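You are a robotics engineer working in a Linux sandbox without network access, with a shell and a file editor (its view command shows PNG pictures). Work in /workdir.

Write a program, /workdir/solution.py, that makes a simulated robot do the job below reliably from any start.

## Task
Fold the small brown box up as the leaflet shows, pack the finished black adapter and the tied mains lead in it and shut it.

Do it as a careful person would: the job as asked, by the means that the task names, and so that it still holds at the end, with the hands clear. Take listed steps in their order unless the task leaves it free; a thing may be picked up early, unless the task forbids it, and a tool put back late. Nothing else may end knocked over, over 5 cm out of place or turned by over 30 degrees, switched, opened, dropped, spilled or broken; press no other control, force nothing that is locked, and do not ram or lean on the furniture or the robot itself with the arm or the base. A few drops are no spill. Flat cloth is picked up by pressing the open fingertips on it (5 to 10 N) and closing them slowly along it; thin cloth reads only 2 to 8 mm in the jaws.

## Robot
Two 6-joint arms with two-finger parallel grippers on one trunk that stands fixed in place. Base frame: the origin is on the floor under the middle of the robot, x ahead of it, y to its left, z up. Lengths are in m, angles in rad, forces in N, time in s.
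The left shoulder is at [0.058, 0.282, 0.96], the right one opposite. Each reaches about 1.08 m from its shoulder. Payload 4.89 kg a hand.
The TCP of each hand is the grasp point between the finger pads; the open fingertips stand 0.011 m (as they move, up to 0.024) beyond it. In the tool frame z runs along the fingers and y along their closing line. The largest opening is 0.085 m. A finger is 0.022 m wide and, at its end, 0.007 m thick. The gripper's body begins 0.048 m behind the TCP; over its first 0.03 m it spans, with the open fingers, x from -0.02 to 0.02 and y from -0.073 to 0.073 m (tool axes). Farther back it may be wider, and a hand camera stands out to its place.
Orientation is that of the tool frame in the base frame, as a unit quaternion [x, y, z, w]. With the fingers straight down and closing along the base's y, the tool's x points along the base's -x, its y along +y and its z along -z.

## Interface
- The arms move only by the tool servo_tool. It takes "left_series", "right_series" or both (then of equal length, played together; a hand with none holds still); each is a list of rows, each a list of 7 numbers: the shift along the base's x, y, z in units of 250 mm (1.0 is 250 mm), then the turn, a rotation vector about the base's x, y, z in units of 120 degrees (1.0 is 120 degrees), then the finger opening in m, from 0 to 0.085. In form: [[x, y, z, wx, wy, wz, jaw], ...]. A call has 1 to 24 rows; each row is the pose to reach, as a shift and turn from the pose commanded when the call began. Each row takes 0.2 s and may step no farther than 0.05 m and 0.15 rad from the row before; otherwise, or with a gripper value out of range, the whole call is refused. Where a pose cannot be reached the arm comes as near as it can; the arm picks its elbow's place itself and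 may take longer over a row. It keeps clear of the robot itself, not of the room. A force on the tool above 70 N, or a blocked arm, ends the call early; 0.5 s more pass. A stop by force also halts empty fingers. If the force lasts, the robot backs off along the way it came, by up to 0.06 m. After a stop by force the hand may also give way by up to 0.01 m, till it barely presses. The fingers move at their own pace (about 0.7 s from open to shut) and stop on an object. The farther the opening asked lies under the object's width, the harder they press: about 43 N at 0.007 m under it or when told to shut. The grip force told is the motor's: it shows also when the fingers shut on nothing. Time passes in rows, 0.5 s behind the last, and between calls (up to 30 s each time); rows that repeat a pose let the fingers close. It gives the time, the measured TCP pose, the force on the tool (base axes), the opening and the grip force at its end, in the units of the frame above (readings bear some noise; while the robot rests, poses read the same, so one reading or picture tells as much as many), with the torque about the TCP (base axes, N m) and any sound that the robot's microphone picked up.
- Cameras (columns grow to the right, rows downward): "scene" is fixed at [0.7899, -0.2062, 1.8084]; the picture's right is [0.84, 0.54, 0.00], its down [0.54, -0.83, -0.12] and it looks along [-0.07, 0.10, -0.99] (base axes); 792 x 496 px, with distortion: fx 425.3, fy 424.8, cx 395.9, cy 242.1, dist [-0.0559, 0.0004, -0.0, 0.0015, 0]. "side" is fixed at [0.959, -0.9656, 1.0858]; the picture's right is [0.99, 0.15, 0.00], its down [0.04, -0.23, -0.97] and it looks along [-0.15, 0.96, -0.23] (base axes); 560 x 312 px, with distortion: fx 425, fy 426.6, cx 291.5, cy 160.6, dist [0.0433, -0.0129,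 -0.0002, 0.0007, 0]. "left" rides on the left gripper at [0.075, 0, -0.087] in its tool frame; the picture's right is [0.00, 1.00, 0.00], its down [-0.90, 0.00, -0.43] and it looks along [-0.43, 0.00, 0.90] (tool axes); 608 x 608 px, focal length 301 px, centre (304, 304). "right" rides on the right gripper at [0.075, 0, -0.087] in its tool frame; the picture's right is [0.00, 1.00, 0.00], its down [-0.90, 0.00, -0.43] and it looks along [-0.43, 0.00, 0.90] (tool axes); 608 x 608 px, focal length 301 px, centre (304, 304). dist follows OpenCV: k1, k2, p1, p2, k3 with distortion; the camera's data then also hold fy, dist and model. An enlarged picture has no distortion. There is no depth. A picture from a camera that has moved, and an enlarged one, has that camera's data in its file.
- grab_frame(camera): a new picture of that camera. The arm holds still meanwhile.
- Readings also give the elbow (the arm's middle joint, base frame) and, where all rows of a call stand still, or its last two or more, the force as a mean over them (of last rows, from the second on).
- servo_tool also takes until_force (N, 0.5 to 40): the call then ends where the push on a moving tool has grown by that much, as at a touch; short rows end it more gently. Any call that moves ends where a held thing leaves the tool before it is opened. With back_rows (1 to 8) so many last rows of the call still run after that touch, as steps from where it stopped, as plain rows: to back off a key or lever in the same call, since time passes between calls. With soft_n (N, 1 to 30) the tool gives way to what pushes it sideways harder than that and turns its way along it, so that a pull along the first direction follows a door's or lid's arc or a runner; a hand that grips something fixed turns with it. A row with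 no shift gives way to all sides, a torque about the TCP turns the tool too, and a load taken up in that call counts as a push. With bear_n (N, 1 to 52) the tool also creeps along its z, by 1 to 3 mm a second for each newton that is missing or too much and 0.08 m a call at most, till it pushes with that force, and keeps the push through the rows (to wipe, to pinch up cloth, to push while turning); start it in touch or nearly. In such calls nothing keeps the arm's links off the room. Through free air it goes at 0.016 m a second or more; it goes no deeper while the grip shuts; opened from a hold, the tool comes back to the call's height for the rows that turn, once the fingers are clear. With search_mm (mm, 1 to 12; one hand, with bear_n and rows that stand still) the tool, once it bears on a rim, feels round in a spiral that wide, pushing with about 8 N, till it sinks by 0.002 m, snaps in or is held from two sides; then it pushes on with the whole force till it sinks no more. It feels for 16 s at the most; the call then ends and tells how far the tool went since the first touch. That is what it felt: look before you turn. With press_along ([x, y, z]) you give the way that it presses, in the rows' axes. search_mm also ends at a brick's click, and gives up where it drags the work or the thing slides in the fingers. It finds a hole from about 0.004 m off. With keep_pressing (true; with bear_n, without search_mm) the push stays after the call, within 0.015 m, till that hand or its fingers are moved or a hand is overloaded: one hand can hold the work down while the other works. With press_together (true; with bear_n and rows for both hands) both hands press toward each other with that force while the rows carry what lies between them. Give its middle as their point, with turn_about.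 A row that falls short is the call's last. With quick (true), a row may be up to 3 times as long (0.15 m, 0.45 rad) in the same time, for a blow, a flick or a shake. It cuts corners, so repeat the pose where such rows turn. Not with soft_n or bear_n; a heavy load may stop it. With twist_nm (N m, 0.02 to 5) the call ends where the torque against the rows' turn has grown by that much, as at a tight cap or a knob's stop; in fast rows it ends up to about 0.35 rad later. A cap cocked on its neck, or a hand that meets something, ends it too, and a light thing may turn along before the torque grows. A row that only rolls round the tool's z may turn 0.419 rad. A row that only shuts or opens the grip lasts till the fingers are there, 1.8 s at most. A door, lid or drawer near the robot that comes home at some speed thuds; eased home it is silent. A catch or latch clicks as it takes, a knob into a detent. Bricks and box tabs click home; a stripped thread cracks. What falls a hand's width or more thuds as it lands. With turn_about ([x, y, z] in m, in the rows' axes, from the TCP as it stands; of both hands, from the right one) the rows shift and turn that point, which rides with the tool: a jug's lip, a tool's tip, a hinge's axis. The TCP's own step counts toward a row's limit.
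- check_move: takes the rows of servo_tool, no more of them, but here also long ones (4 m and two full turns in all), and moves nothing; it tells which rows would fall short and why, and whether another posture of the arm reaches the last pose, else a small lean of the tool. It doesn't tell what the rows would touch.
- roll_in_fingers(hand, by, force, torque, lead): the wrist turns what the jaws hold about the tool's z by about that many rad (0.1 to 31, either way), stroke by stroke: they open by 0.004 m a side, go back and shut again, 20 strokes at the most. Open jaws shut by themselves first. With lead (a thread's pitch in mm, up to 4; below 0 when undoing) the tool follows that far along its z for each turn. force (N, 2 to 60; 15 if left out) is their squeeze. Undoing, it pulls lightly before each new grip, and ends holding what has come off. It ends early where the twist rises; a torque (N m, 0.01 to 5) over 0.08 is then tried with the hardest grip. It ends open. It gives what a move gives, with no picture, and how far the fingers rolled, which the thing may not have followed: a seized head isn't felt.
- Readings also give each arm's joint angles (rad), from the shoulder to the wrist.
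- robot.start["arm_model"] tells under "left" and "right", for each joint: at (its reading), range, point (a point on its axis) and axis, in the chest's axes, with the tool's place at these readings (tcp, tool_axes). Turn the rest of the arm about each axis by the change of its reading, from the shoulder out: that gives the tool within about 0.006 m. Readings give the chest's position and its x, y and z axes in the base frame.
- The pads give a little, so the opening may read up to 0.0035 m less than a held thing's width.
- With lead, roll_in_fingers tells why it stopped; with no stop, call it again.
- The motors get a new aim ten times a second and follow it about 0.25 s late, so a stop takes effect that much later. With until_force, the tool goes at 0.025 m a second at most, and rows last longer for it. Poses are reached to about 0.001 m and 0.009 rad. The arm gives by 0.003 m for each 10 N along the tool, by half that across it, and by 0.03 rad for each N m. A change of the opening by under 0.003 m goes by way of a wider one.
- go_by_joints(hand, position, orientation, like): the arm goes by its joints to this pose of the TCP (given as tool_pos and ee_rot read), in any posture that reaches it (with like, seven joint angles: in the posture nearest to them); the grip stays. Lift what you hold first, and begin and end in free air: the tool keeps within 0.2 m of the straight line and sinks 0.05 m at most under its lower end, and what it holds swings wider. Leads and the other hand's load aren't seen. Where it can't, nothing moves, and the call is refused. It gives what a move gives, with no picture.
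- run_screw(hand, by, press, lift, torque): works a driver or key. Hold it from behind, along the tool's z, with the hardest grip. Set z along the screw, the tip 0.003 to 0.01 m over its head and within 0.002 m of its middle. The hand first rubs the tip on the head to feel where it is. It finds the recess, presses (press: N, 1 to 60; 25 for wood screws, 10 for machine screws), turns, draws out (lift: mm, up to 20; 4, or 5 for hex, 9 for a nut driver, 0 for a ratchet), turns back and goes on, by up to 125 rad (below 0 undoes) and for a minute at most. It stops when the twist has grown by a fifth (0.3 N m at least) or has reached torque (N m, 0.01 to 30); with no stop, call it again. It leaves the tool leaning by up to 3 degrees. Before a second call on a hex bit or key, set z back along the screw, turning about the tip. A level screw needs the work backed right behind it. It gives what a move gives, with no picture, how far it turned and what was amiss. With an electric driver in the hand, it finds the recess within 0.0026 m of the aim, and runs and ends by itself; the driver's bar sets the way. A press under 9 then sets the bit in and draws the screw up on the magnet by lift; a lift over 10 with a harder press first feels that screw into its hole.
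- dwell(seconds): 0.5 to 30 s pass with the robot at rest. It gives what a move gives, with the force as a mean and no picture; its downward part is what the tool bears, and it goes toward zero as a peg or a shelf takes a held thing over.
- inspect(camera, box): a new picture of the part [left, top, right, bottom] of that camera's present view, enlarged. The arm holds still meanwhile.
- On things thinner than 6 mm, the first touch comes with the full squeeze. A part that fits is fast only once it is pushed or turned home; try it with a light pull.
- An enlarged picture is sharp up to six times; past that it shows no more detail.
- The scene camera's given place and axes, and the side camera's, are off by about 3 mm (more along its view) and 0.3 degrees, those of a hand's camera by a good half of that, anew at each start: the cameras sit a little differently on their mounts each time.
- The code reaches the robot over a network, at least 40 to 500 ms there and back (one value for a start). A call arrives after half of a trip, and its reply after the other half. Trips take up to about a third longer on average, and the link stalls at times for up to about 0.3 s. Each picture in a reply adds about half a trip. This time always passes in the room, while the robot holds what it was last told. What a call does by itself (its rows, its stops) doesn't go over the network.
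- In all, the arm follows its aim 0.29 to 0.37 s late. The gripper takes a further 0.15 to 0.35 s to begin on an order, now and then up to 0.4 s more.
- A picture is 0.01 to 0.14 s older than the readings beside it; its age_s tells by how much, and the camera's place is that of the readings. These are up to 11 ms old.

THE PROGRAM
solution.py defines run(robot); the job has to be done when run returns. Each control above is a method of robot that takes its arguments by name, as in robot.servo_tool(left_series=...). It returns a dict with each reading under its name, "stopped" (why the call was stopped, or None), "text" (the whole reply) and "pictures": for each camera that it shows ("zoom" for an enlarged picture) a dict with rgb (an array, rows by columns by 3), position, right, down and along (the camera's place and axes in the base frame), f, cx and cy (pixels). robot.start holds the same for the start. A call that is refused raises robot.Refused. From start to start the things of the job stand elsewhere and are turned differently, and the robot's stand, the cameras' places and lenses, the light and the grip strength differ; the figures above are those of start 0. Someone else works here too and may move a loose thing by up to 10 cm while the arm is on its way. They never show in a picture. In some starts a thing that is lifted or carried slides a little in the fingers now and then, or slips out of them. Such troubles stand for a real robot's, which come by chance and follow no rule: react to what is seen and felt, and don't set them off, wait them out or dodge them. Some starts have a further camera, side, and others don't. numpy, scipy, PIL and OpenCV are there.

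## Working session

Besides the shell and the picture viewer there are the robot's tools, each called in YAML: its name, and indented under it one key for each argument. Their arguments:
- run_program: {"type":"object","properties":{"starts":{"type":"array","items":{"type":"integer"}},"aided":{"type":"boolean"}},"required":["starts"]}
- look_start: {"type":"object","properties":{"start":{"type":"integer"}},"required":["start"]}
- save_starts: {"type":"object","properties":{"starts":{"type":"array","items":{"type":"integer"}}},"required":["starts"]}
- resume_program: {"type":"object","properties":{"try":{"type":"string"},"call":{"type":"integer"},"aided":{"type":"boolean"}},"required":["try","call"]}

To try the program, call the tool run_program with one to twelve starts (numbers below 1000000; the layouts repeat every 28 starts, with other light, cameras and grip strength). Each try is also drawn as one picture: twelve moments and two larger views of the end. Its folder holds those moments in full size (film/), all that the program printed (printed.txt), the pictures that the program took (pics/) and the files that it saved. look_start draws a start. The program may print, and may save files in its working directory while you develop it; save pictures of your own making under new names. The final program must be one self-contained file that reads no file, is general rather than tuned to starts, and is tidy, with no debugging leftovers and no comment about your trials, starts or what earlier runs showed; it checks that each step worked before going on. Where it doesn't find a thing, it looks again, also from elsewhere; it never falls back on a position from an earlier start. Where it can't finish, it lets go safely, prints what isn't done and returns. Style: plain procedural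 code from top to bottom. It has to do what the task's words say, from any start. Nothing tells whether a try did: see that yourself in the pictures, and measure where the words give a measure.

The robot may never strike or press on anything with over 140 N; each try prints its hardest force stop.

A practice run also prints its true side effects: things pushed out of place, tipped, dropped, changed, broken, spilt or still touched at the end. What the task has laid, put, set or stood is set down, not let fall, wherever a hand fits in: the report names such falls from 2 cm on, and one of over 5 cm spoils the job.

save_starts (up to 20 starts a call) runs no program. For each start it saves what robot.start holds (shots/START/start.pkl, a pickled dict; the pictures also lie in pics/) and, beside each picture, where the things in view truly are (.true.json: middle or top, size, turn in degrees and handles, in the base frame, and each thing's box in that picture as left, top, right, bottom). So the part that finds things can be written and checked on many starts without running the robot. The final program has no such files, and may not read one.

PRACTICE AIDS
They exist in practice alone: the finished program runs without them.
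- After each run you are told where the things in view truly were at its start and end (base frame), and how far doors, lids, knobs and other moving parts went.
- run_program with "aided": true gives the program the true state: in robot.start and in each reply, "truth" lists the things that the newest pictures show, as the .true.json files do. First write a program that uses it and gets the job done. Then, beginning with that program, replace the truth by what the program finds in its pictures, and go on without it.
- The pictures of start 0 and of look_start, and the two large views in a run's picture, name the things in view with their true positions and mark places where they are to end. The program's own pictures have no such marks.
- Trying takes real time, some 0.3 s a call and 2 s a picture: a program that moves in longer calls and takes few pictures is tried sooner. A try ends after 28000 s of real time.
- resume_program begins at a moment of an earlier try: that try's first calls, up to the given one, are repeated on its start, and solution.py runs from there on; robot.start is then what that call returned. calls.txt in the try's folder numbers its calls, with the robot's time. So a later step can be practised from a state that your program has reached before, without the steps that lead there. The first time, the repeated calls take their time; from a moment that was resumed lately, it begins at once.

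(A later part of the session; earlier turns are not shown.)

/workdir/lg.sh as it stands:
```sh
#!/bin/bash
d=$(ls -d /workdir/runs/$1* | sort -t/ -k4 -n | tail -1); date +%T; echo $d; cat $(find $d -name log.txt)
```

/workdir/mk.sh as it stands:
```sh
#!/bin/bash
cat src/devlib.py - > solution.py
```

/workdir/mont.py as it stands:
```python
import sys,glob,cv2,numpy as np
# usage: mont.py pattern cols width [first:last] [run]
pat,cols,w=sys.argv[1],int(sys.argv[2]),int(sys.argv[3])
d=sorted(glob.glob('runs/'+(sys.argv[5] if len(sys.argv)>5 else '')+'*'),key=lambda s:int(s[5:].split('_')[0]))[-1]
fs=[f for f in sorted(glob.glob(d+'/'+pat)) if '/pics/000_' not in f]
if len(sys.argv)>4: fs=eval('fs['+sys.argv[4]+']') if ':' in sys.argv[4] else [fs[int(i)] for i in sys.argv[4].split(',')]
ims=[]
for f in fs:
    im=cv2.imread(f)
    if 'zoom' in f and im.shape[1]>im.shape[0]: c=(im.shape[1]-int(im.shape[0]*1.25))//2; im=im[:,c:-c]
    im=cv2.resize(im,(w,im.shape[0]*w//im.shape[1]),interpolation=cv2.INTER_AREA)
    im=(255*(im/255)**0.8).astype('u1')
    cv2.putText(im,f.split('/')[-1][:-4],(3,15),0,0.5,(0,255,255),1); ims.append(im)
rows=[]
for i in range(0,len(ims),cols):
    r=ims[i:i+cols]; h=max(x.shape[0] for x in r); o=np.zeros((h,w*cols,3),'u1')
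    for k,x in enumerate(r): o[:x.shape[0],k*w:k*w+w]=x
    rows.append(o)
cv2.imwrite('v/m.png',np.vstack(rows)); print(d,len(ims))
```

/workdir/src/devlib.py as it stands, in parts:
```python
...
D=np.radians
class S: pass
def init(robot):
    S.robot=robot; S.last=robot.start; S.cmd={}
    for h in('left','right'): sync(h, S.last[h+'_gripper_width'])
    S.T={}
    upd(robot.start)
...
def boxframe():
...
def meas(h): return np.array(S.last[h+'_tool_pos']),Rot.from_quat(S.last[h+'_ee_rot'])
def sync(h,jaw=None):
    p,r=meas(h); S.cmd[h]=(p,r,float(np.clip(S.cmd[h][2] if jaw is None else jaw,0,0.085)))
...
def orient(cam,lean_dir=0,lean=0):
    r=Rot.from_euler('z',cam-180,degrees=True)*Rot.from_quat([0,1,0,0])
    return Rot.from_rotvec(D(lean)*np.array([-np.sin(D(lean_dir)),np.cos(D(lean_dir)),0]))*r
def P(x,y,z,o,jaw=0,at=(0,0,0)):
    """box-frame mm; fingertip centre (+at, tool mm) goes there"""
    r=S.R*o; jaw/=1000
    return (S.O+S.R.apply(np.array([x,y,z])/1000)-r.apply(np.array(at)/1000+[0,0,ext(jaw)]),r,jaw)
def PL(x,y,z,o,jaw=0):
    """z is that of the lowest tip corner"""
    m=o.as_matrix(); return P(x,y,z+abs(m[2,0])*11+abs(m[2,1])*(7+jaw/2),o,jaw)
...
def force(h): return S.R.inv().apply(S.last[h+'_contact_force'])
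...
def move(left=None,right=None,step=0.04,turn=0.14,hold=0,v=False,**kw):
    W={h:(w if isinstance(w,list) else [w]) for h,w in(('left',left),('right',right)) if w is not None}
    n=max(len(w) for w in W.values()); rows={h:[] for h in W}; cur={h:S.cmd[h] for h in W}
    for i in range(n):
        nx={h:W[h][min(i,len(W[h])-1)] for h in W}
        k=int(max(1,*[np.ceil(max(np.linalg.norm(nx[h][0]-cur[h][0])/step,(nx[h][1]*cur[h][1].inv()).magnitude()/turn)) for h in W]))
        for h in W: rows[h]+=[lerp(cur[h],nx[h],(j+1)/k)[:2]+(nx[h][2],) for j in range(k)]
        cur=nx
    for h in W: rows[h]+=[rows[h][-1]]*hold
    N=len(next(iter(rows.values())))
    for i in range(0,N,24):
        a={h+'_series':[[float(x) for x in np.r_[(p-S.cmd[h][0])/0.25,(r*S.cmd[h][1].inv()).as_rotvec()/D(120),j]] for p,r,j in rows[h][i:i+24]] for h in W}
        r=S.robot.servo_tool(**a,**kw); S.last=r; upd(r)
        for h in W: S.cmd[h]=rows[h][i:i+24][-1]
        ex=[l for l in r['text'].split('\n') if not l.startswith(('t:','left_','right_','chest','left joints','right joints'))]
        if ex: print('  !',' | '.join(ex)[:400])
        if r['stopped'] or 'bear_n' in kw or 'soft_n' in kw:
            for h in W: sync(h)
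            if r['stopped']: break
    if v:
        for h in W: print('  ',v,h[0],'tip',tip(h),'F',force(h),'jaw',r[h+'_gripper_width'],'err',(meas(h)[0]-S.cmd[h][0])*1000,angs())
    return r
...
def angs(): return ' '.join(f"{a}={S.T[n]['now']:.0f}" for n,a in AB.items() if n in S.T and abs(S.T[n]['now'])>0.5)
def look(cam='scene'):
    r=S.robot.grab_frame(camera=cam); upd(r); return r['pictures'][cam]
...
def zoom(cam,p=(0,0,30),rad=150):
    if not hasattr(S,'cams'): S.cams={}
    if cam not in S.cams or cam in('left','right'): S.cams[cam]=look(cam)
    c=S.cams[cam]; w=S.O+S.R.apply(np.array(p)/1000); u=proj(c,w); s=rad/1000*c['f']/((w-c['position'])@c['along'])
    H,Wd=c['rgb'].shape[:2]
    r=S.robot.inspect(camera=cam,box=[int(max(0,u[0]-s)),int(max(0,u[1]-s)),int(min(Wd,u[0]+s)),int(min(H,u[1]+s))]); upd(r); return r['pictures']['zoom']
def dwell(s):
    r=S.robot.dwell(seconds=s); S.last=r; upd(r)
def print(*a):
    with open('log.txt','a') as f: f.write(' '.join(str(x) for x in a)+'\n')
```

```bash
cd /workdir; ./mk.sh <<'E'
def run(robot):
    init(robot); S.O=np.array([0.5,-0.029,0.74]); S.R=Rot.from_euler('z',D(-2.9))
    Y=-25
    o=orient(180)
    rr=42
    def arc(b): return P(86+(12 if b<=90 else 12)+rr*np.cos(D(b)),Y,2+rr*np.sin(D(b)),o)
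    move(right=P(150,Y,30,o))
    move(right=P(98,Y,35,o),step=0.01,hold=2,v=90)
    dwell(12); print(angs(),force('right'))
    move(right=P(145,Y,32,o),step=0.01,hold=2,v='released')
    for a in (110,130,150,170,179):
        move(right=[arc(b) for b in list(range(60,a,10))+[a]],step=0.02,hold=4,v=a)
        if a>160: zoom('side',(80,0,20),120)
        move(right=[arc(b) for b in list(range(a,60,-20))]+[P(140,Y,35,o)],step=0.02,hold=1,v='released')
    zoom('side',(80,0,20),120)
E
```

```text
(no output)
```

resume_program:
  try: "009_start14"
  call: 22
  aided: true

```text
start 14: the program ran to its end; ended at 108 s after 18 calls; force stops 0; side effects: adapter box is still touched; picture: runs/011_start14/film.png
truly, at the start (base frame, m): small brown box middle [0.5, -0.029, 0.741], turned -3.0 degrees; finished black adapter middle [0.645, -0.331, 0.764], turned 110.0 degrees; small brown box inside top [0.5, -0.028, 0.742], turned -3.0 degrees; tied mains lead middle [0.649, 0.309, 0.754], turned 113.0 degrees; small brown box right lid wing middle [0.612, 0.146, 0.741], turned to 0.0 degrees (shut 90.0, open 0.0); small brown box lid flap middle [0.512, 0.23, 0.741], turned to -0.0 degrees (shut 90.0, open 0.0); leaflet middle [0.786, 0.003, 0.883], turned -91.0 degrees; small brown box lid middle [0.508, 0.148, 0.741], turned to -0.0 degrees (shut 90.0, open 0.0); small brown box right back ear middle [0.618, 0.055, 0.741], turned to 0.0 degrees (shut 90.0, open 0.0); white adapter cover middle [0.668, -0.56, 0.749], turned 1.0 degrees; white adapter cover middle [0.574, -0.568, 0.749], turned -2.0 degrees; small brown box inner wall middle [0.493, -0.179, 0.741], turned to -0.0 degrees (shut 90.0, open 0.0); small brown box back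 wall middle [0.504, 0.061, 0.741], turned to -0.0 degrees (shut 90.0, open 0.0); small brown box right front ear middle [0.609, -0.123, 0.741], turned to -0.0 degrees (shut 90.0, open 0.0); small brown box wall top middle [0.494, -0.149, 0.741], turned to -0.0 degrees (shut 90.0, open 0.0); white adapter cover middle [0.48, -0.562, 0.749], turned 3.0 degrees
truly, at the end (base frame, m): small brown box middle [0.5, -0.029, 0.741], turned -3.0 degrees; finished black adapter middle [0.645, -0.331, 0.764], turned 110.0 degrees; small brown box inside top [0.5, -0.028, 0.742], turned -3.0 degrees; tied mains lead middle [0.649, 0.309, 0.754], turned 113.0 degrees; small brown box right side middle [0.584, -0.033, 0.769], turned to 94.4 degrees (shut 90.0, open 0.0); small brown box right front ear middle [0.599, -0.116, 0.77], turned to -41.4 degrees (shut 90.0, open 0.0); small brown box back wall middle [0.505, 0.061, 0.741], turned to 0.1 degrees (shut 90.0, open 0.0); small brown box left side middle [0.386, -0.024, 0.741], turned to 0.1 degrees (shut 90.0, open 0.0); small brown box left back ear middle [0.391, 0.065, 0.741], turned to 0.1 degrees (shut 90.0, open 0.0); small brown box right back ear middle [0.608, 0.047, 0.77], turned to -43.0 degrees (shut 90.0, open 0.0); small brown box front wall middle [0.496, -0.119, 0.741], turned to -0.0 degrees (shut 90.0, open 0.0); small brown box left front ear middle [0.382, -0.113, 0.741], turned to -0.0 degrees (shut 90.0, open 0.0); small brown box wall top middle [0.494, -0.15, 0.741], turned to -0.0 degrees (shut 90.0, open 0.0); leaflet middle [0.786, 0.003, 0.883], turned -91.0 degrees; small brown box lid middle [0.509, 0.147, 0.741], turned to -0.1 degrees (shut 90.0, open 0.0); small brown box inner wall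 middle [0.493, -0.18, 0.741], turned to -0.0 degrees (shut 90.0, open 0.0)
truly, parts that move: small brown box right lid wing turns from 90 (shut) to 0 (open) degrees: 0 at the start, 0 to 0 on the way, 0 at the end; small brown box lid flap turns from 90 (shut) to 0 (open) degrees: -0 at the start, -0 to -0 on the way, -0 at the end; small brown box lid turns from 90 (shut) to 0 (open) degrees: -0 at the start, -0.1 to -0 on the way, -0.1 at the end; small brown box right back ear turns from 90 (shut) to 0 (open) degrees: 0 at the start, -82 to 0.1 on the way, -43 at the end; small brown box inner wall turns from 90 (shut) to 0 (open) degrees: -0 at the start, -0 to -0 on the way, -0 at the end; small brown box back wall turns from 90 (shut) to 0 (open) degrees: -0 at the start, -0 to 0.1 on the way, 0.1 at the end; small brown box right front ear turns from 90 (shut) to 0 (open) degrees: -0 at the start, -80.5 to -0 on the way, -41.4 at the end; small brown box wall top turns from 90 (shut) to 0 (open) degrees: -0 at the start, -0 to -0 on the way, -0 at the end
```

```bash
cd /workdir; ./lg.sh; python3 mont.py 'pics/*zoom.png' 3 400
```

```text
15:58:16
/workdir/runs/011_start14
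   90 r tip [ 98.4 -24.9  35. ] F [0.8 0.  0.6] jaw 0.0 err [0.4 0.  0. ] RS=90
RS=90 [ 1.  -0.3 -0.1]
   released r tip [144.9 -25.   32.1] F [0.5 0.3 0.3] jaw 0.0 err [-0.   0.   0.1] RS=52
   110 r tip [ 84.3 -24.2  41.5] F [1.3 1.1 0.3] jaw 0.0 err [0.6 0.7 0.1] RS=109
   released r tip [139.2 -24.3  34.4] F [ 0.5  0.1 -0.6] jaw 0.0 err [-0.8  0.7 -0.6] RS=58
   130 r tip [ 71.9 -24.7  34.5] F [ 0.8 -0.5  0.9] jaw 0.0 err [0.9 0.3 0.4] RS=129
   released r tip [140.5 -24.7  34. ] F [ 0.  -0.1  0.6] jaw 0.0 err [ 0.5  0.3 -1. ] RS=68
   150 r tip [ 63.1 -24.9  25.1] F [4.2 0.  3.7] jaw 0.0 err [ 1.3 -0.   2.1] RS=146 RF=-17 RB=-17
   released r tip [140.5 -24.6  34.3] F [ 0.1  0.9 -0.8] jaw 0.0 err [ 0.5  0.4 -0.7] RS=78 RF=-3 RB=-3
   170 r tip [ 57.3 -24.6  13.3] F [ 0.7 -2.8 10.6] jaw 0.0 err [0.6 0.3 4. ] RS=164 RF=-73 RB=-78
   released r tip [139.6 -24.7  36. ] F [-0.2  0.5  0.8] jaw 0.0 err [-0.4  0.3  1. ] RS=89 RF=-36 RB=-38
   179 r tip [ 57.4 -24.8  11.6] F [ 1.2 -1.5 21.2] jaw 0.0 err [1.4 0.  8.9] RS=166 RF=-80 RB=-82
   released r tip [140.6 -25.2  34.8] F [ 0.7 -0.1 -0.1] jaw 0.0 err [ 0.5 -0.2 -0.2] RS=94 RF=-41 RB=-43
runs/011_start14 4
```

View /workdir/v/m.png

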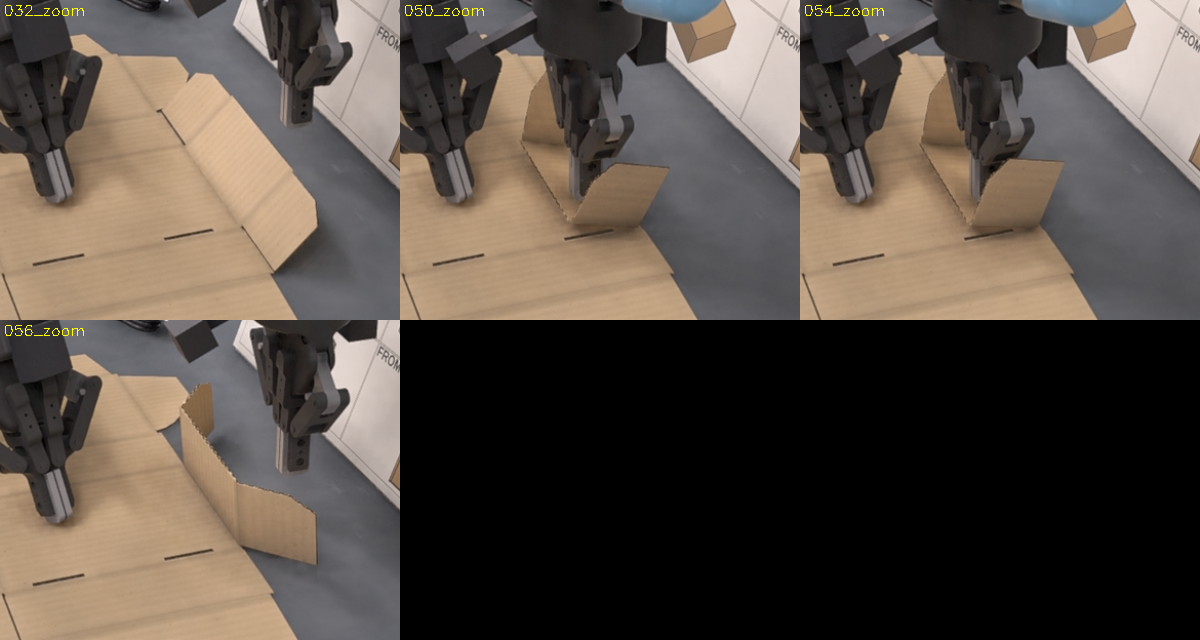

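```bash
cd /workdir; cat > src/prim1.py <<'E'
def hold(h,x,y,o,z0=90):
    move(**{h:[PL(x,y,z0,o),PL(x,y,8,o)]})
    move(**{h:PL(x,y,-7,o)},step=0.004,v='hold')
def side(h,s,Y,hold_s):
    o=orient(180)
    move(**{h:[P(s*160,Y,90,o),P(s*160,Y,6,o)]})
    def arc(a,R=54.3): return P(s*(97+R*np.cos(D(a))),Y,0.3+R*np.sin(D(a)),o)
    move(**{h:[P(s*160,Y,0.4,o)]*2+[arc(0)]},step=0.003,v='preload')
    move(**{h:[arc(a) for a in (2,5,9,14,20,26,32,38,44,50,56,62)]+[arc(70,48),arc(80,42)]+[arc(a,42) for a in (90,100,110,120,130,136)]},v='over')
    dwell(hold_s)
    move(**{h:[arc(a,42) for a in (120,100,80,60)]+[P(s*125,Y,90,o)]},v='rel')
def ear(h,s,e,gap,hold_s):
    o=orient(90*e)
    def Q(x,y,j=0,z=28): return P(s*x,e*y,z,o,j)
    move(**{h:[Q(125,98,z=90),Q(125,98)]})
    move(**{h:[Q(85,98),Q(62,88),Q(50,74)]},step=0.012,v='ear90')
    move(**{h:[Q(60,74,20),Q(70,74,40),Q(78,74,56)]},hold=1,v='open')
    move(**{h:[Q(80,55,56),Q(82,45,44),Q(85,36,28),Q(86,30,14),Q(86,30,gap)]},step=0.01,hold=3,v='pinch')
    if hold_s: dwell(hold_s)
    move(**{h:[Q(86,30,30)]*3+[Q(86,30,30,90)]},v='rel')
E
cat src/prim1.py - <<'E' | ./mk.sh
def run(robot):
    init(robot); boxframe()
    hold('left',0,30,orient(90,90,30))
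    zoom('side',(0,0,20),200)
    side('right',1,-25,10)
    side('right',-1,-25,2)
    ear('right',1,-1,4,0)
    ear('right',-1,-1,4,5)
    move(right=P(0,-100,200,orient(270)))
    zoom('side',(0,0,20),200); print(angs(),S.T['small brown box'])
E
```

```text
(no output)
```

run_program:
  starts: [14]
  aided: true

```text
start 14: the program ran to its end; ended at 77 s after 27 calls; force stops 0; side effects: adapter box is still touched; picture: runs/012_start14/film.png
truly, at the start (base frame, m): small brown box middle [0.5, -0.029, 0.741], turned -3.0 degrees; finished black adapter middle [0.645, -0.331, 0.764], turned 110.0 degrees; small brown box inside top [0.5, -0.028, 0.742], turned -3.0 degrees; tied mains lead middle [0.649, 0.309, 0.754], turned 113.0 degrees; small brown box right lid wing middle [0.612, 0.146, 0.741], turned to 0.0 degrees (shut 90.0, open 0.0); small brown box lid flap middle [0.512, 0.23, 0.741], turned to -0.0 degrees (shut 90.0, open 0.0); leaflet middle [0.786, 0.003, 0.883], turned -91.0 degrees; small brown box lid middle [0.508, 0.148, 0.741], turned to -0.0 degrees (shut 90.0, open 0.0); small brown box right back ear middle [0.618, 0.055, 0.741], turned to 0.0 degrees (shut 90.0, open 0.0); white adapter cover middle [0.668, -0.56, 0.749], turned 1.0 degrees; white adapter cover middle [0.574, -0.568, 0.749], turned -2.0 degrees; small brown box inner wall middle [0.493, -0.179, 0.741], turned to -0.0 degrees (shut 90.0, open 0.0); small brown box back wall middle [0.504, 0.061, 0.741], turned to -0.0 degrees (shut 90.0, open 0.0); small brown box right front ear middle [0.609, -0.123, 0.741], turned to -0.0 degrees (shut 90.0, open 0.0); small brown box wall top middle [0.494, -0.149, 0.741], turned to -0.0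 degrees (shut 90.0, open 0.0); white adapter cover middle [0.48, -0.562, 0.749], turned 3.0 degrees
truly, at the end (base frame, m): small brown box middle [0.511, -0.021, 0.741], turned 3.0 degrees; finished black adapter middle [0.645, -0.331, 0.764], turned 110.0 degrees; small brown box inside top [0.511, -0.02, 0.742], turned 3.0 degrees; tied mains lead middle [0.649, 0.309, 0.754], turned 113.0 degrees; small brown box back wall middle [0.507, 0.069, 0.741], turned to 0.3 degrees (shut 90.0, open 0.0); small brown box left side middle [0.418, -0.025, 0.768], turned to 75.5 degrees (shut 90.0, open 0.0); small brown box left back ear middle [0.414, 0.064, 0.768], turned to -1.1 degrees (shut 90.0, open 0.0); small brown box right side middle [0.604, -0.017, 0.768], turned to 75.4 degrees (shut 90.0, open 0.0); small brown box right back ear middle [0.6, 0.072, 0.768], turned to -0.3 degrees (shut 90.0, open 0.0); small brown box front wall middle [0.515, -0.111, 0.741], turned to -0.0 degrees (shut 90.0, open 0.0); small brown box lid middle [0.504, 0.155, 0.741], turned to -0.3 degrees (shut 90.0, open 0.0); small brown box left front ear middle [0.424, -0.114, 0.768], turned to 3.4 degrees (shut 90.0, open 0.0); small brown box right front ear middle [0.609, -0.106, 0.768], turned to -1.0 degrees (shut 90.0, open 0.0); small brown box wall top middle [0.517, -0.142, 0.741], turned to 0.8 degrees (shut 90.0, open 0.0); small brown box left lid wing middle [0.4, 0.154, 0.741], turned to 0.2 degrees (shut 90.0, open 0.0); small brown box right lid wing middle [0.607, 0.163, 0.741], turned to 0.1 degrees (shut 90.0, open 0.0)
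truly, parts that move: small brown box right lid wing turns from 90 (shut) to 0 (open) degrees: 0 at the start, 0 to 0.1 on the way, 0.1 at the end; small brown box lid flap turns from 90 (shut) to 0 (open) degrees: -0 at the start, -0 to -0 on the way, -0 at the end; small brown box lid turns from 90 (shut) to 0 (open) degrees: -0 at the start, -0.9 to 1.4 on the way, -0.3 at the end; small brown box right back ear turns from 90 (shut) to 0 (open) degrees: 0 at the start, -6.7 to 0.1 on the way, -0.3 at the end; small brown box inner wall turns from 90 (shut) to 0 (open) degrees: -0 at the start, -0 to 0.8 on the way, 0.8 at the end; small brown box back wall turns from 90 (shut) to 0 (open) degrees: -0 at the start, -0 to 3.1 on the way, 0.3 at the end; small brown box right front ear turns from 90 (shut) to 0 (open) degrees: -0 at the start, -1.9 to -0 on the way, -1 at the end; small brown box wall top turns from 90 (shut) to 0 (open) degrees: -0 at the start, -0 to 8.3 on the way, 0.8 at the end
```

```bash
cd /workdir; ./lg.sh; python3 mont.py 'pics/*zoom.png' 3 400
```

```text
16:02:29
/workdir/runs/012_start14
box [500. -29. 740.] -2.64 tilt 0
   hold l tip [ 0.4 30.1  6.9] F [-4.5  0.9 21.3] jaw 0.0 err [0.4 0.1 8.3] 
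   preload r tip [153.  -25.3   0.7] F [ 5.5  2.7 -1. ] jaw 0.0001 err [ 1.5 -0.5  0.4] 
   over r tip [ 66.2 -24.8  30.3] F [1.1 0.2 1. ] jaw 0.0001 err [-0.6  0.2  0.9] RS=137
   rel r tip [124.6 -25.1  89.6] F [-0.2  0.1  0.2] jaw 0.0001 err [-0.4 -0.1 -0.4] RS=82 RF=-1 RB=-1
   preload r tip [-152.7  -25.1    0.5] F [-3.6  0.2 -0.1] jaw 0.0001 err [-1.4 -0.1  0.2] RS=82 RF=-1 RB=-1
   over r tip [-67.7 -25.6  29.9] F [-1.2  0.3  0.9] jaw 0.0001 err [-0.9 -0.7  0.5] LS=136 RS=82 RF=-1 RB=-1
   rel r tip [-126.3  -25.1   90.4] F [-0.9 -0.4 -0.3] jaw 0.0001 err [-1.3 -0.   0.4] LS=76 RS=82 RF=-1 RB=-1
   ear90 r tip [ 52.7 -75.5  31.1] F [ 7.4 -3.8  3.9] jaw 0.0001 err [ 2.4 -1.5  3.1] LS=71 RS=142 RF=-2 RB=-7 WT=1 IW=1
   open r tip [ 77.5 -74.4  30.6] F [ 0.2 -1.5  4.6] jaw 0.0569 err [-0.5 -0.2  2.4] LS=71 RS=140 RF=-2 RB=-6 WT=1 IW=1
   pinch r tip [ 85.6 -30.2  28.3] F [ 0.2 -0.9 -0.3] jaw 0.0039 err [-0.4 -0.1  0.3] LS=71 RS=118 RF=-1 RB=-1 WT=1 IW=1 BW=1 LID=-1
   rel r tip [ 85.4 -30.4  90.2] F [0.4 1.  0.2] jaw 0.0295 err [-0.6 -0.3  0.3] LS=71 RS=83 RF=-1 RB=-1 WT=1 BW=1 LID=-1
   ear90 r tip [-51.7 -76.9  32. ] F [ -7.3 -11.7  11. ] jaw 0.0 err [-1.8 -2.6  4. ] LS=126 RS=76 LF=19 RF=-1 LB=-4 FW=-12 WT=8 IW=1 BW=3 LID=1
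   open r tip [-78.4 -74.8  28.9] F [-2.4 -3.   2.5] jaw 0.0568 err [-0.5 -0.6  0.8] LS=121 RS=75 LF=17 RF=-1 LB=-3 FW=-9 WT=6 IW=1 BW=3 LID=1
   pinch r tip [-86.5 -30.6  28.1] F [-0.7  0.3  0.1] jaw 0.0033 err [-0.6 -0.5  0.1] LS=93 RS=75 LF=4 RF=-1 LB=-1 WT=1 IW=1
   rel r tip [-86.9 -29.4  90.2] F [-0.6 -0.9  0. ] jaw 0.0305 err [-1.   0.7  0.2] LS=76 RS=75 LF=3 RF=-1 LB=-1 WT=1
LS=76 RS=75 LF=3 RF=-1 LB=-1 WT=1 {'name': 'small brown box', 'centre': [0.511, -0.021, 0.741], 'size': [0.172, 0.124, 0.002], 'yaw': 3.0, 'tilt': 0, 'foot_top_z': [0.74, 0.742]}
runs/012_start14 2
```

```bash
cd /workdir; sed -n 10,16p runs/012*/calls.txt; cat >> src/prim1.py <<'E'
def ear(h,s,e,amax,hold_s,cam0=None,lean=5):
    if cam0 is None: cam0=180-90*s*e
    L=Rot.from_rotvec([0,s*D(lean),0])
    def Q(a,j,z=30):
        T=L*Rot.from_euler('z',s*e*a,degrees=True)
        p=np.array([s*86,e*60,0.75])+T.apply([0,e*38,z])
        return P(*p,T*orient(cam0),j)
    move(**{h:[Q(0,36,90),Q(0,36,75),Q(0,36)]})
    move(**{h:Q(0,2.5)},v='grip')
    move(**{h:[Q(a,2.5) for a in np.linspace(0,amax,22)[1:]]},v='over')
    if hold_s: dwell(hold_s)
    move(**{h:[Q(a,2.5) for a in np.linspace(amax,95,10)[1:]]+[Q(95,24)]*3+[Q(95,24,90)]},v='rel')
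E
cat src/prim1.py - <<'E' | ./mk.sh
def run(robot):
    init(robot); boxframe()
    ear('right',1,-1,155,3)
    ear('right',-1,-1,155,8)
    move(right=P(0,-100,150,orient(270)))
    zoom('side',(0,0,20),200); print(angs(),S.T['small brown box'])
    hold('right',0,-30,orient(270,270,30))
    move(left=PL(0,30,10,orient(90,90,30)))
    move(left=PL(0,100,100,orient(90)))
    ear('left',1,1,160,3)
    ear('left',-1,1,150,20)
    move(left=PL(0,100,150,orient(90)))
    zoom('side',(0,0,20),200); print(angs(),S.T['small brown box'])
E
```

```text
10 31.7 s servo_tool
11 33.7 s servo_tool
12 38.5 s servo_tool
13 41.1 s dwell
14 43.1 s servo_tool
15 46.8 s servo_tool
16 49.4 s servo_tool
```

resume_program:
  try: "012_start14"
  call: 14
  aided: true

```text
start 14: the program ran to its end; ended at 149 s after 29 calls; force stops 0; side effects: adapter box is still touched; adapter box left front ear is still touched; picture: runs/013_start14/film.png
truly, at the start (base frame, m): small brown box middle [0.5, -0.029, 0.741], turned -3.0 degrees; finished black adapter middle [0.645, -0.331, 0.764], turned 110.0 degrees; small brown box inside top [0.5, -0.028, 0.742], turned -3.0 degrees; tied mains lead middle [0.649, 0.309, 0.754], turned 113.0 degrees; small brown box right lid wing middle [0.612, 0.146, 0.741], turned to 0.0 degrees (shut 90.0, open 0.0); small brown box lid flap middle [0.512, 0.23, 0.741], turned to -0.0 degrees (shut 90.0, open 0.0); leaflet middle [0.786, 0.003, 0.883], turned -91.0 degrees; small brown box lid middle [0.508, 0.148, 0.741], turned to -0.0 degrees (shut 90.0, open 0.0); small brown box right back ear middle [0.618, 0.055, 0.741], turned to 0.0 degrees (shut 90.0, open 0.0); white adapter cover middle [0.668, -0.56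, 0.749], turned 1.0 degrees; white adapter cover middle [0.574, -0.568, 0.749], turned -2.0 degrees; small brown box inner wall middle [0.493, -0.179, 0.741], turned to -0.0 degrees (shut 90.0, open 0.0); small brown box back wall middle [0.504, 0.061, 0.741], turned to -0.0 degrees (shut 90.0, open 0.0); small brown box right front ear middle [0.609, -0.123, 0.741], turned to -0.0 degrees (shut 90.0, open 0.0); small brown box wall top middle [0.494, -0.149, 0.741], turned to -0.0 degrees (shut 90.0, open 0.0); white adapter cover middle [0.48, -0.562, 0.749], turned 3.0 degrees
truly, at the end (base frame, m): small brown box middle [0.504, -0.028, 0.741], turned -2.0 degrees; finished black adapter middle [0.645, -0.331, 0.764], turned 110.0 degrees; small brown box inside top [0.504, -0.027, 0.742], turned -2.0 degrees; tied mains lead middle [0.649, 0.309, 0.754], turned 113.0 degrees; small brown box front wall middle [0.5, -0.118, 0.741], turned to 0.7 degrees (shut 90.0, open 0.0); small brown box left front ear middle [0.438, -0.085, 0.775], turned to 91.2 degrees (shut 90.0, open 0.0); small brown box right front ear middle [0.562, -0.091, 0.772], turned to 88.2 degrees (shut 90.0, open 0.0); small brown box wall top middle [0.499, -0.149, 0.742], turned to -0.0 degrees (shut 90.0, open 0.0); small brown box left side middle [0.412, -0.024, 0.768], turned to 77.0 degrees (shut 90.0, open 0.0); small brown box right side middle [0.594, -0.032, 0.769], turned to 82.4 degrees (shut 90.0, open 0.0); small brown box inner wall middle [0.498, -0.179, 0.742], turned to -0.0 degrees (shut 90.0, open 0.0); small brown box left back ear middle [0.443, 0.034, 0.775], turned to 90.6 degrees (shut 90.0, open 0.0); small brown box right back ear middle [0.567, 0.03, 0.772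], turned to 87.9 degrees (shut 90.0, open 0.0); small brown box back wall middle [0.507, 0.062, 0.741], turned to 0.0 degrees (shut 90.0, open 0.0); small brown box lid middle [0.511, 0.148, 0.741], turned to -0.1 degrees (shut 90.0, open 0.0); small brown box left lid wing middle [0.408, 0.156, 0.741], turned to 0.0 degrees (shut 90.0, open 0.0)
truly, parts that move: small brown box right lid wing turns from 90 (shut) to 0 (open) degrees: 0 at the start, 0 to 0 on the way, -0 at the end; small brown box lid flap turns from 90 (shut) to 0 (open) degrees: -0 at the start, -0 to -0 on the way, -0 at the end; small brown box lid turns from 90 (shut) to 0 (open) degrees: -0 at the start, -0.1 to 0.1 on the way, -0.1 at the end; small brown box right back ear turns from 90 (shut) to 0 (open) degrees: 0 at the start, -1 to 153 on the way, 87.9 at the end; small brown box inner wall turns from 90 (shut) to 0 (open) degrees: -0 at the start, -0 to -0 on the way, -0 at the end; small brown box back wall turns from 90 (shut) to 0 (open) degrees: -0 at the start, -0.7 to 0.2 on the way, 0 at the end; small brown box right front ear turns from 90 (shut) to 0 (open) degrees: -0 at the start, -1 to 154.2 on the way, 88.2 at the end; small brown box wall top turns from 90 (shut) to 0 (open) degrees: -0 at the start, -0 to -0 on the way, -0 at the end
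```

```bash
cd /workdir; ./lg.sh; python3 mont.py 'pics/*zoom.png' 3 400
```

```text
16:06:53
/workdir/runs/013_start14
box [500.3 -29.  740. ] -2.79 tilt 0
   grip r tip [ 88.9 -98.3  28.9] F [-1.2  0.3  0.1] jaw 0.0021 err [ 0.3 -0.2 -1.8] LS=76 RS=85 RB=-1
   over r tip [ 72.7 -24.9  31. ] F [ 0.5  1.3 -2.7] jaw 0.0023 err [ 0.3  0.7 -1.1] LS=76 RS=83 RF=154 RB=-1
   rel r tip [ 56.4 -56.8  92.7] F [ 0.1  0.2 -0.4] jaw 0.024 err [ 0.3 -0.2 -1. ] LS=76 RS=82 RF=88 RB=-1
   grip r tip [-88.1 -97.4  30.3] F [-1.   0.2 -0.3] jaw 0.0019 err [ 0.6  0.6 -0.4] LS=85 RS=82 RF=88 RB=-1
   over r tip [-72.  -25.8  31.4] F [-0.5  0.7  0.1] jaw 0.0025 err [ 0.6 -0.2 -0.6] LS=84 RS=82 LF=154 RF=88 RB=-1
   rel r tip [-55.1 -57.1  93.1] F [ 0.1 -0.7  0.3] jaw 0.0239 err [ 0.9 -0.3 -0.6] LS=76 RS=82 LF=92 RF=88 RB=-1
LS=76 RS=82 LF=92 RF=88 RB=-1 {'name': 'small brown box', 'centre': [0.501, -0.029, 0.741], 'size': [0.172, 0.124, 0.002], 'yaw': -3.0, 'tilt': 0, 'foot_top_z': [0.74, 0.742]}
   hold r tip [ -2.3 -30.4   7.5] F [-18.5  -1.5  28.2] jaw 0.0001 err [-2.9  0.   9.1] LS=76 RS=88 LF=92 RF=88 RB=-1
   grip l tip [87.6 97.4 21.7] F [ 2.7 -1.2  0.4] jaw 0.0035 err [-1.3 -0.7 -8.9] LS=76 RS=88 LF=92 RF=87 BW=-1
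   over l tip [73.3 25.4 22.2] F [-3.4  5.4 -0.6] jaw 0.0042 err [-2.2  1.3 -9.5] LS=76 RS=84 LF=91 RF=88 RB=153 FW=1
   rel l tip [55.9 57.2 86.6] F [-0.2 -0.1 -0.1] jaw 0.024 err [-0.2  0.7 -7.1] LS=76 RS=82 LF=91 RF=88 RB=88 FW=1
   grip l tip [-87.8  97.9  22.3] F [ 3.2 -0.8 -0.6] jaw 0.0033 err [ 0.4 -0.1 -8.4] LS=81 RS=82 LF=91 RF=88 RB=88 FW=1
   over l tip [-69.1  26.2  24.8] F [ 3.3 -3.5  0.1] jaw 0.0037 err [ 0.4 -1.1 -7.5] LS=80 RS=82 LF=91 RF=88 LB=151 RB=88 FW=1
   rel l tip [-56.8  56.8  84.6] F [-0.3 -0.   0.6] jaw 0.024 err [-0.5  0.3 -9.1] LS=77 RS=82 LF=91 RF=88 LB=91 RB=88 FW=1
LS=77 RS=82 LF=91 RF=88 LB=91 RB=88 FW=1 {'name': 'small brown box', 'centre': [0.504, -0.028, 0.741], 'size': [0.172, 0.124, 0.002], 'yaw': -2.0, 'tilt': 0, 'foot_top_z': [0.74, 0.742]}
runs/013_start14 2
```

```bash
cd /workdir; tail -1 runs/013*/calls.txt; cat >> src/prim1.py <<'E'
def up(h,dz=0.03):
    p,r,j=S.cmd[h]; move(**{h:(p-r.apply([0,0,dz]),r,j)},hold=2); sync(h)
def front(h):
    o=orient(180)
    def Q(y,z,j=0): return P(0,y-7-j/2,z,o,j)   # y: back of the inner finger
    move(**{h:[Q(-186,90),Q(-186,6)]})
    def a1(a,R=56.0): return Q(-120.4-R*np.cos(D(a)),0.3+R*np.sin(D(a)))
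    def a2(a,R): return Q(-62-R*np.cos(D(a)),R*np.sin(D(a)))
    move(**{h:[Q(-186,0.4)]*2+[a1(0)]},step=0.003,v='preload')
    move(**{h:[a1(a) for a in (2,5,9,14,20,26,32,38,44,50)]},v='lift')
    if S.T['inner wall']['now']<5: return False
    move(**{h:[a2(30,103),a2(36,101),a2(42,98),a2(50,93),a2(58,88),a2(66,85)]},v='66')
    move(**{h:[a2(75,85),a2(85,85),a2(95,85),a2(105,84)]},v='105')
    zoom('side',(0,-50,40),130)
    move(**{h:[Q(-30,74),Q(-22,66),Q(-18,60)]},v='flat')
    move(**{h:[Q(-18,60,j) for j in (10,20,30,40,50,60,60)]},v='open')
    zoom('side',(0,-50,40),130)
    move(**{h:[Q(-18,z,60) for z in (54,48,42)]+[Q(-19,36,52),Q(-20,30,44),Q(-22,24,36)]},v='down')
    zoom('side',(0,-50,40),130)
    for j in (24,14,9,6,3):
        move(**{h:[Q(-63+j+7,21,j)]},step=0.003,hold=2,v=j)
    move(**{h:[P(0,-60,21,o,25)]*3+[P(0,-60,100,o,25)]},v='rel')
    return True
E
cat src/prim1.py - <<'E' | ./mk.sh
def run(robot):
    init(robot); boxframe(); up('right',0.05)
    move(right=P(0,-150,120,orient(180))); look(); boxframe()
    hold('left',0,45,orient(180,90,40))
    look('side')
    front('right')
    zoom('side',(0,-50,40),130); print(angs(),S.T['small brown box'])
E
```

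```text
43 149.3 s inspect
```

resume_program:
  try: "013_start14"
  call: 43
  aided: true

```text
start 14: the program ran to its end; ended at 168 s after 11 calls; force stops 0; side effects: adapter box is still touched; picture: runs/014_start14/film.png
truly, at the start (base frame, m): small brown box middle [0.5, -0.029, 0.741], turned -3.0 degrees; finished black adapter middle [0.645, -0.331, 0.764], turned 110.0 degrees; small brown box inside top [0.5, -0.028, 0.742], turned -3.0 degrees; tied mains lead middle [0.649, 0.309, 0.754], turned 113.0 degrees; small brown box right lid wing middle [0.612, 0.146, 0.741], turned to 0.0 degrees (shut 90.0, open 0.0); small brown box lid flap middle [0.512, 0.23, 0.741], turned to -0.0 degrees (shut 90.0, open 0.0); leaflet middle [0.786, 0.003, 0.883], turned -91.0 degrees; small brown box lid middle [0.508, 0.148, 0.741], turned to -0.0 degrees (shut 90.0, open 0.0); small brown box right back ear middle [0.618, 0.055, 0.741], turned to 0.0 degrees (shut 90.0, open 0.0); white adapter cover middle [0.668, -0.56, 0.749], turned 1.0 degrees; white adapter cover middle [0.574, -0.568, 0.749], turned -2.0 degrees; small brown box inner wall middle [0.493, -0.179, 0.741], turned to -0.0 degrees (shut 90.0, open 0.0); small brown box back wall middle [0.504, 0.061, 0.741], turned to -0.0 degrees (shut 90.0, open 0.0); small brown box right front ear middle [0.609, -0.123, 0.741], turned to -0.0 degrees (shut 90.0, open 0.0); small brown box wall top middle [0.494, -0.149, 0.741], turned to -0.0 degrees (shut 90.0, open 0.0); white adapter cover middle [0.48, -0.562, 0.749], turned 3.0 degrees
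truly, at the end (base frame, m): small brown box middle [0.504, -0.028, 0.741], turned -2.0 degrees; finished black adapter middle [0.645, -0.331, 0.764], turned 110.0 degrees; small brown box inside top [0.504, -0.027, 0.742], turned -2.0 degrees; tied mains lead middle [0.649, 0.309, 0.754], turned 113.0 degrees; small brown box back wall middle [0.508, 0.062, 0.741], turned to 0.1 degrees (shut 90.0, open 0.0); small brown box right back ear middle [0.567, 0.03, 0.772], turned to 87.9 degrees (shut 90.0, open 0.0); small brown box left back ear middle [0.442, 0.034, 0.775], turned to 90.6 degrees (shut 90.0, open 0.0); small brown box inner wall middle [0.498, -0.179, 0.742], turned to -0.0 degrees (shut 90.0, open 0.0); small brown box wall top middle [0.499, -0.149, 0.742], turned to -0.0 degrees (shut 90.0, open 0.0); small brown box front wall middle [0.5, -0.118, 0.741], turned to 0.7 degrees (shut 90.0, open 0.0); small brown box right side middle [0.594, -0.032, 0.769], turned to 82.4 degrees (shut 90.0, open 0.0); small brown box left side middle [0.411, -0.024, 0.768], turned to 76.2 degrees (shut 90.0, open 0.0); small brown box lid middle [0.511, 0.148, 0.741], turned to -0.1 degrees (shut 90.0, open 0.0); small brown box right front ear middle [0.562, -0.091, 0.772], turned to 88.2 degrees (shut 90.0, open 0.0); small brown box left front ear middle [0.438, -0.085, 0.775], turned to 90.5 degrees (shut 90.0, open 0.0); small brown box left lid wing middle [0.408, 0.156, 0.741], turned to 0.0 degrees (shut 90.0, open 0.0)
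truly, parts that move: small brown box right lid wing turns from 90 (shut) to 0 (open) degrees: 0 at the start, 0 to 0 on the way, -0 at the end; small brown box lid flap turns from 90 (shut) to 0 (open) degrees: -0 at the start, -0 to -0 on the way, -0 at the end; small brown box lid turns from 90 (shut) to 0 (open) degrees: -0 at the start, -0.1 to 0.1 on the way, -0.1 at the end; small brown box right back ear turns from 90 (shut) to 0 (open) degrees: 0 at the start, -1 to 153 on the way, 87.9 at the end; small brown box inner wall turns from 90 (shut) to 0 (open) degrees: -0 at the start, -0 to -0 on the way, -0 at the end; small brown box back wall turns from 90 (shut) to 0 (open) degrees: -0 at the start, -0.7 to 0.2 on the way, 0.1 at the end; small brown box right front ear turns from 90 (shut) to 0 (open) degrees: -0 at the start, -1 to 154.2 on the way, 88.2 at the end; small brown box wall top turns from 90 (shut) to 0 (open) degrees: -0 at the start, -0 to -0 on the way, -0 at the end
```

```bash
cd /workdir; ./lg.sh; python3 mont.py 'pics/*zoom.png' 4 390 -4:
```

```text
16:11:10
/workdir/runs/014_start14
box [503.8 -28.2 740. ] -2.23 tilt 0
box [503.8 -28.3 740. ] -2.28 tilt 0
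   hold l tip [-0.2 45.4  4.1] F [-4.1  0.8 15.9] jaw 0.0 err [-0.3  0.7  6.3] LS=76 RS=82 LF=90 RF=88 LB=91 RB=88 FW=1
   preload r tip [  -0.4 -184.    -0.2] F [ 0.6 -1.5  1.4] jaw 0.0 err [-0.4 -0.5 -0.5] LS=76 RS=82 LF=90 RF=88 LB=91 RB=88 FW=1
   lift r tip [  -0.2 -163.8   42.2] F [ 0.7 -0.2 -0.2] jaw 0.0 err [-0.2 -0.3 -1. ] LS=76 RS=82 LF=90 RF=88 LB=91 RB=88 FW=1
LS=76 RS=82 LF=90 RF=88 LB=91 RB=88 FW=1 {'name': 'small brown box', 'centre': [0.504, -0.028, 0.741], 'size': [0.172, 0.124, 0.002], 'yaw': -2.0, 'tilt': 0, 'foot_top_z': [0.74, 0.742]}
runs/014_start14 2
```

```bash
cd /workdir; python3 - <<'E'
s=open('src/prim1.py').read()
a=s.index("    move(**{h:[Q(-186,0.4)]*2"); b=s.index("    move(**{h:[a2(75,85)")
s=s[:a]+'''    move(**{h:[Q(-186,0.4)]*2+[a1(0,54.5)]},step=0.003,v='preload')
    move(**{h:[a1(a,54.5) for a in (2,5,9,14,20,26,32,38,44,50)]},v='lift')
    if S.T['inner wall']['now']<5:
        o2=orient(270)
        def b1(a,R=56.0): return P(0,-131.4-R*np.cos(D(a)),0.3+R*np.sin(D(a)),o2)
        def b2(a,R): return P(0,-73-R*np.cos(D(a)),R*np.sin(D(a)),o2)
        move(**{h:[P(0,-197,40,o2),P(0,-197,5,o2)]})
        move(**{h:[P(0,-197,0.4,o2)]*2+[b1(0)]},step=0.003,v='preload')
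        move(**{h:[b1(a) for a in (2,5,9,14,20,26,32,38,44,50)]},v='lift')
        if S.T['inner wall']['now']<5: return False
        move(**{h:[b2(30,103),b2(36,101),b2(42,98),b2(50,93),b2(58,88),b2(66,85)]},v='66')
        move(**{h:a2(66,85)},v='66')
    else:
        move(**{h:[a2(30,103),a2(36,101),a2(42,98),a2(50,93),a2(58,88),a2(66,85)]},v='66')
'''+s[b:]
open('src/prim1.py','w').write(s)
t=open('solution.py').read(); open('src/last_run.py','w').write(t[t.index('def run(robot)'):])
E
cat src/prim1.py src/last_run.py | ./mk.sh
```

```text
(no output)
```

resume_program:
  try: "013_start14"
  call: 43
  aided: true

```text
start 14: the program ran to its end; ended at 188 s after 25 calls; force stops 0; side effects: adapter box is still touched; picture: runs/015_start14/film.png
truly, at the start (base frame, m): small brown box middle [0.5, -0.029, 0.741], turned -3.0 degrees; finished black adapter middle [0.645, -0.331, 0.764], turned 110.0 degrees; small brown box inside top [0.5, -0.028, 0.742], turned -3.0 degrees; tied mains lead middle [0.649, 0.309, 0.754], turned 113.0 degrees; small brown box right lid wing middle [0.612, 0.146, 0.741], turned to 0.0 degrees (shut 90.0, open 0.0); small brown box lid flap middle [0.512, 0.23, 0.741], turned to -0.0 degrees (shut 90.0, open 0.0); leaflet middle [0.786, 0.003, 0.883], turned -91.0 degrees; small brown box lid middle [0.508, 0.148, 0.741], turned to -0.0 degrees (shut 90.0, open 0.0); small brown box right back ear middle [0.618, 0.055, 0.741], turned to 0.0 degrees (shut 90.0, open 0.0); white adapter cover middle [0.668, -0.56, 0.749], turned 1.0 degrees; white adapter cover middle [0.574, -0.568, 0.749], turned -2.0 degrees; small brown box inner wall middle [0.493, -0.179, 0.741], turned to -0.0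 degrees (shut 90.0, open 0.0); small brown box back wall middle [0.504, 0.061, 0.741], turned to -0.0 degrees (shut 90.0, open 0.0); small brown box right front ear middle [0.609, -0.123, 0.741], turned to -0.0 degrees (shut 90.0, open 0.0); small brown box wall top middle [0.494, -0.149, 0.741], turned to -0.0 degrees (shut 90.0, open 0.0); white adapter cover middle [0.48, -0.562, 0.749], turned 3.0 degrees
truly, at the end (base frame, m): small brown box middle [0.504, -0.028, 0.741], turned -2.0 degrees; finished black adapter middle [0.645, -0.331, 0.764], turned 110.0 degrees; small brown box inside top [0.504, -0.027, 0.742], turned -2.0 degrees; tied mains lead middle [0.649, 0.309, 0.754], turned 113.0 degrees; small brown box back wall middle [0.508, 0.062, 0.741], turned to 0.1 degrees (shut 90.0, open 0.0); small brown box right back ear middle [0.567, 0.03, 0.772], turned to 87.9 degrees (shut 90.0, open 0.0); small brown box left back ear middle [0.443, 0.034, 0.775], turned to 90.6 degrees (shut 90.0, open 0.0); small brown box right side middle [0.594, -0.032, 0.769], turned to 82.4 degrees (shut 90.0, open 0.0); small brown box left front ear middle [0.438, -0.085, 0.775], turned to 89.9 degrees (shut 90.0, open 0.0); small brown box right front ear middle [0.563, -0.091, 0.772], turned to 88.2 degrees (shut 90.0, open 0.0); small brown box left side middle [0.412, -0.024, 0.768], turned to 76.1 degrees (shut 90.0, open 0.0); small brown box lid middle [0.512, 0.148, 0.741], turned to -0.1 degrees (shut 90.0, open 0.0); small brown box front wall middle [0.501, -0.118, 0.741], turned to -0.0 degrees (shut 90.0, open 0.0); small brown box wall top middle [0.5, -0.149, 0.741], turned to 6.3 degrees (shut 90.0, open 0.0); small brown box inner wall middle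 [0.498, -0.178, 0.746], turned to 3.7 degrees (shut 90.0, open 0.0); small brown box right lid wing middle [0.615, 0.148, 0.741], turned to -0.0 degrees (shut 90.0, open 0.0)
truly, parts that move: small brown box right lid wing turns from 90 (shut) to 0 (open) degrees: 0 at the start, 0 to 0 on the way, -0 at the end; small brown box lid flap turns from 90 (shut) to 0 (open) degrees: -0 at the start, -0 to -0 on the way, -0 at the end; small brown box lid turns from 90 (shut) to 0 (open) degrees: -0 at the start, -0.1 to -0 on the way, -0.1 at the end; small brown box right back ear turns from 90 (shut) to 0 (open) degrees: 0 at the start, 0 to 87.9 on the way, 87.9 at the end; small brown box inner wall turns from 90 (shut) to 0 (open) degrees: -0 at the start, -0 to 20.1 on the way, 3.7 at the end; small brown box back wall turns from 90 (shut) to 0 (open) degrees: -0 at the start, -0 to 0.1 on the way, 0.1 at the end; small brown box right front ear turns from 90 (shut) to 0 (open) degrees: -0 at the start, -0 to 88.2 on the way, 88.2 at the end; small brown box wall top turns from 90 (shut) to 0 (open) degrees: -0 at the start, -0 to 25.7 on the way, 6.3 at the end
```

```bash
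cd /workdir; ./lg.sh; python3 mont.py 'pics/*zoom.png' 4 390 -4:
```

```text
16:13:30
/workdir/runs/015_start14
box [503.8 -28.2 740. ] -2.23 tilt 0
box [503.8 -28.3 740. ] -2.28 tilt 0
   hold l tip [ 0.3 45.5  4.1] F [-4.   0.8 15.9] jaw 0.0 err [0.2 0.8 6.3] LS=76 RS=82 LF=90 RF=88 LB=91 RB=88 FW=1
   preload r tip [  -0.5 -183.2    0.5] F [ 0.7 -0.3 -0.6] jaw 0.0 err [-0.7 -1.2  0.2] LS=76 RS=82 LF=90 RF=88 LB=91 RB=88 FW=1
   lift r tip [  -0.4 -164.8   42.6] F [-1.3 -3.7  1.5] jaw 0.0 err [-0.6 -2.2  0.6] LS=76 RS=82 LF=90 RF=88 LB=91 RB=88 FW=1 WT=26 IW=20
   66 r tip [  -1.1 -103.6   76.9] F [0.  0.  0.6] jaw 0.0 err [-1.2  0.1 -0.7] LS=76 RS=82 LF=90 RF=88 LB=91 RB=88 WT=6 IW=4
   105 r tip [ -0.1 -47.4  80.8] F [-0.   0.5  0. ] jaw 0.0 err [-0.3 -0.1 -0.3] LS=76 RS=82 LF=90 RF=88 LB=91 RB=88 WT=6 IW=4
   flat r tip [ -0.8 -25.3  59.7] F [-0.2 -0.4 -0.4] jaw 0.0 err [-1.  -0.2 -0.3] LS=76 RS=82 LF=90 RF=88 LB=91 RB=88 WT=6 IW=4
   open r tip [ -0.6 -55.6  60.4] F [-0.7  0.4 -0.4] jaw 0.0608 err [-0.8 -0.5  0.2] LS=76 RS=82 LF=90 RF=88 LB=91 RB=88 WT=6 IW=4
   down r tip [ -0.3 -47.4  23.9] F [ 0.   0.  -0.1] jaw 0.0365 err [-0.5 -0.3 -0.1] LS=76 RS=82 LF=90 RF=88 LB=91 RB=88 WT=6 IW=4
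   24 r tip [ -1.  -51.5  20.8] F [-0.2 -0.1 -0.5] jaw 0.0236 err [-1.1 -0.4 -0.1] LS=76 RS=82 LF=90 RF=88 LB=91 RB=88 WT=6 IW=4
   14 r tip [ -0.8 -56.8  20.7] F [ 0.7 -0.1 -0.1] jaw 0.0135 err [-0.9 -0.7 -0.3] LS=76 RS=82 LF=90 RF=88 LB=91 RB=88 WT=6 IW=4
   9 r tip [ -0.6 -59.   20.8] F [-0.7  0.3 -0.3] jaw 0.0083 err [-0.7 -0.4 -0.2] LS=76 RS=82 LF=90 RF=88 LB=91 RB=88 WT=6 IW=4
   6 r tip [ -0.5 -60.7  21.4] F [-0.2 -0.   0.3] jaw 0.0067 err [-0.5 -0.7  0.4] LS=76 RS=82 LF=90 RF=88 LB=91 RB=88 WT=6 IW=4
   3 r tip [ -0.8 -62.1  21.2] F [-0.3  0.1  0.8] jaw 0.0024 err [-0.8 -0.6  0.1] LS=76 RS=82 LF=90 RF=88 LB=91 RB=88 WT=6 IW=4
   rel r tip [ -0.7 -60.  100.9] F [-0.1  0.2  0.4] jaw 0.0251 err [-0.8 -0.   0.9] LS=76 RS=82 LF=90 RF=88 LB=91 RB=88 WT=6 IW=4
LS=76 RS=82 LF=90 RF=88 LB=91 RB=88 WT=6 IW=4 {'name': 'small brown box', 'centre': [0.504, -0.028, 0.741], 'size': [0.172, 0.124, 0.002], 'yaw': -2.0, 'tilt': 0, 'foot_top_z': [0.74, 0.742]}
runs/015_start14 4
```

```bash
cd /workdir; python3 - <<'E'
s=open('src/prim1.py').read()
s=s.replace("        move(**{h:[a2(30,103),a2(36,101),a2(42,98),a2(50,93),a2(58,88),a2(66,85)]},v='66')","""        move(**{h:[a1(56,54),a1(61,51),a1(65,44)]},v='under')
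        move(**{h:[a2(35,86),a2(42,86),a2(50,86),a2(58,86),a2(66,85)]},v='66')""")
open('src/prim1.py','w').write(s)
s=open('src/devlib.py').read()
s=s.replace("""'jaw',r[h+'_gripper_width'],'err',(meas(h)[0]-S.cmd[h][0])*1000,angs())""","""'j',round(r[h+'_gripper_width']*1000,1),dangs())""")
s+='''
def dangs():
    a=angs().split(); o=getattr(S,'oa',[]); S.oa=a
    return ' '.join([x for x in a if x not in o]+[x.split('=')[0]+'=0' for x in o if x.split('=')[0] not in [y.split('=')[0] for y in a]])
'''
open('src/devlib.py','w').write(s)
E
cat src/prim1.py src/last_run.py | ./mk.sh
```

```text
(no output)
```

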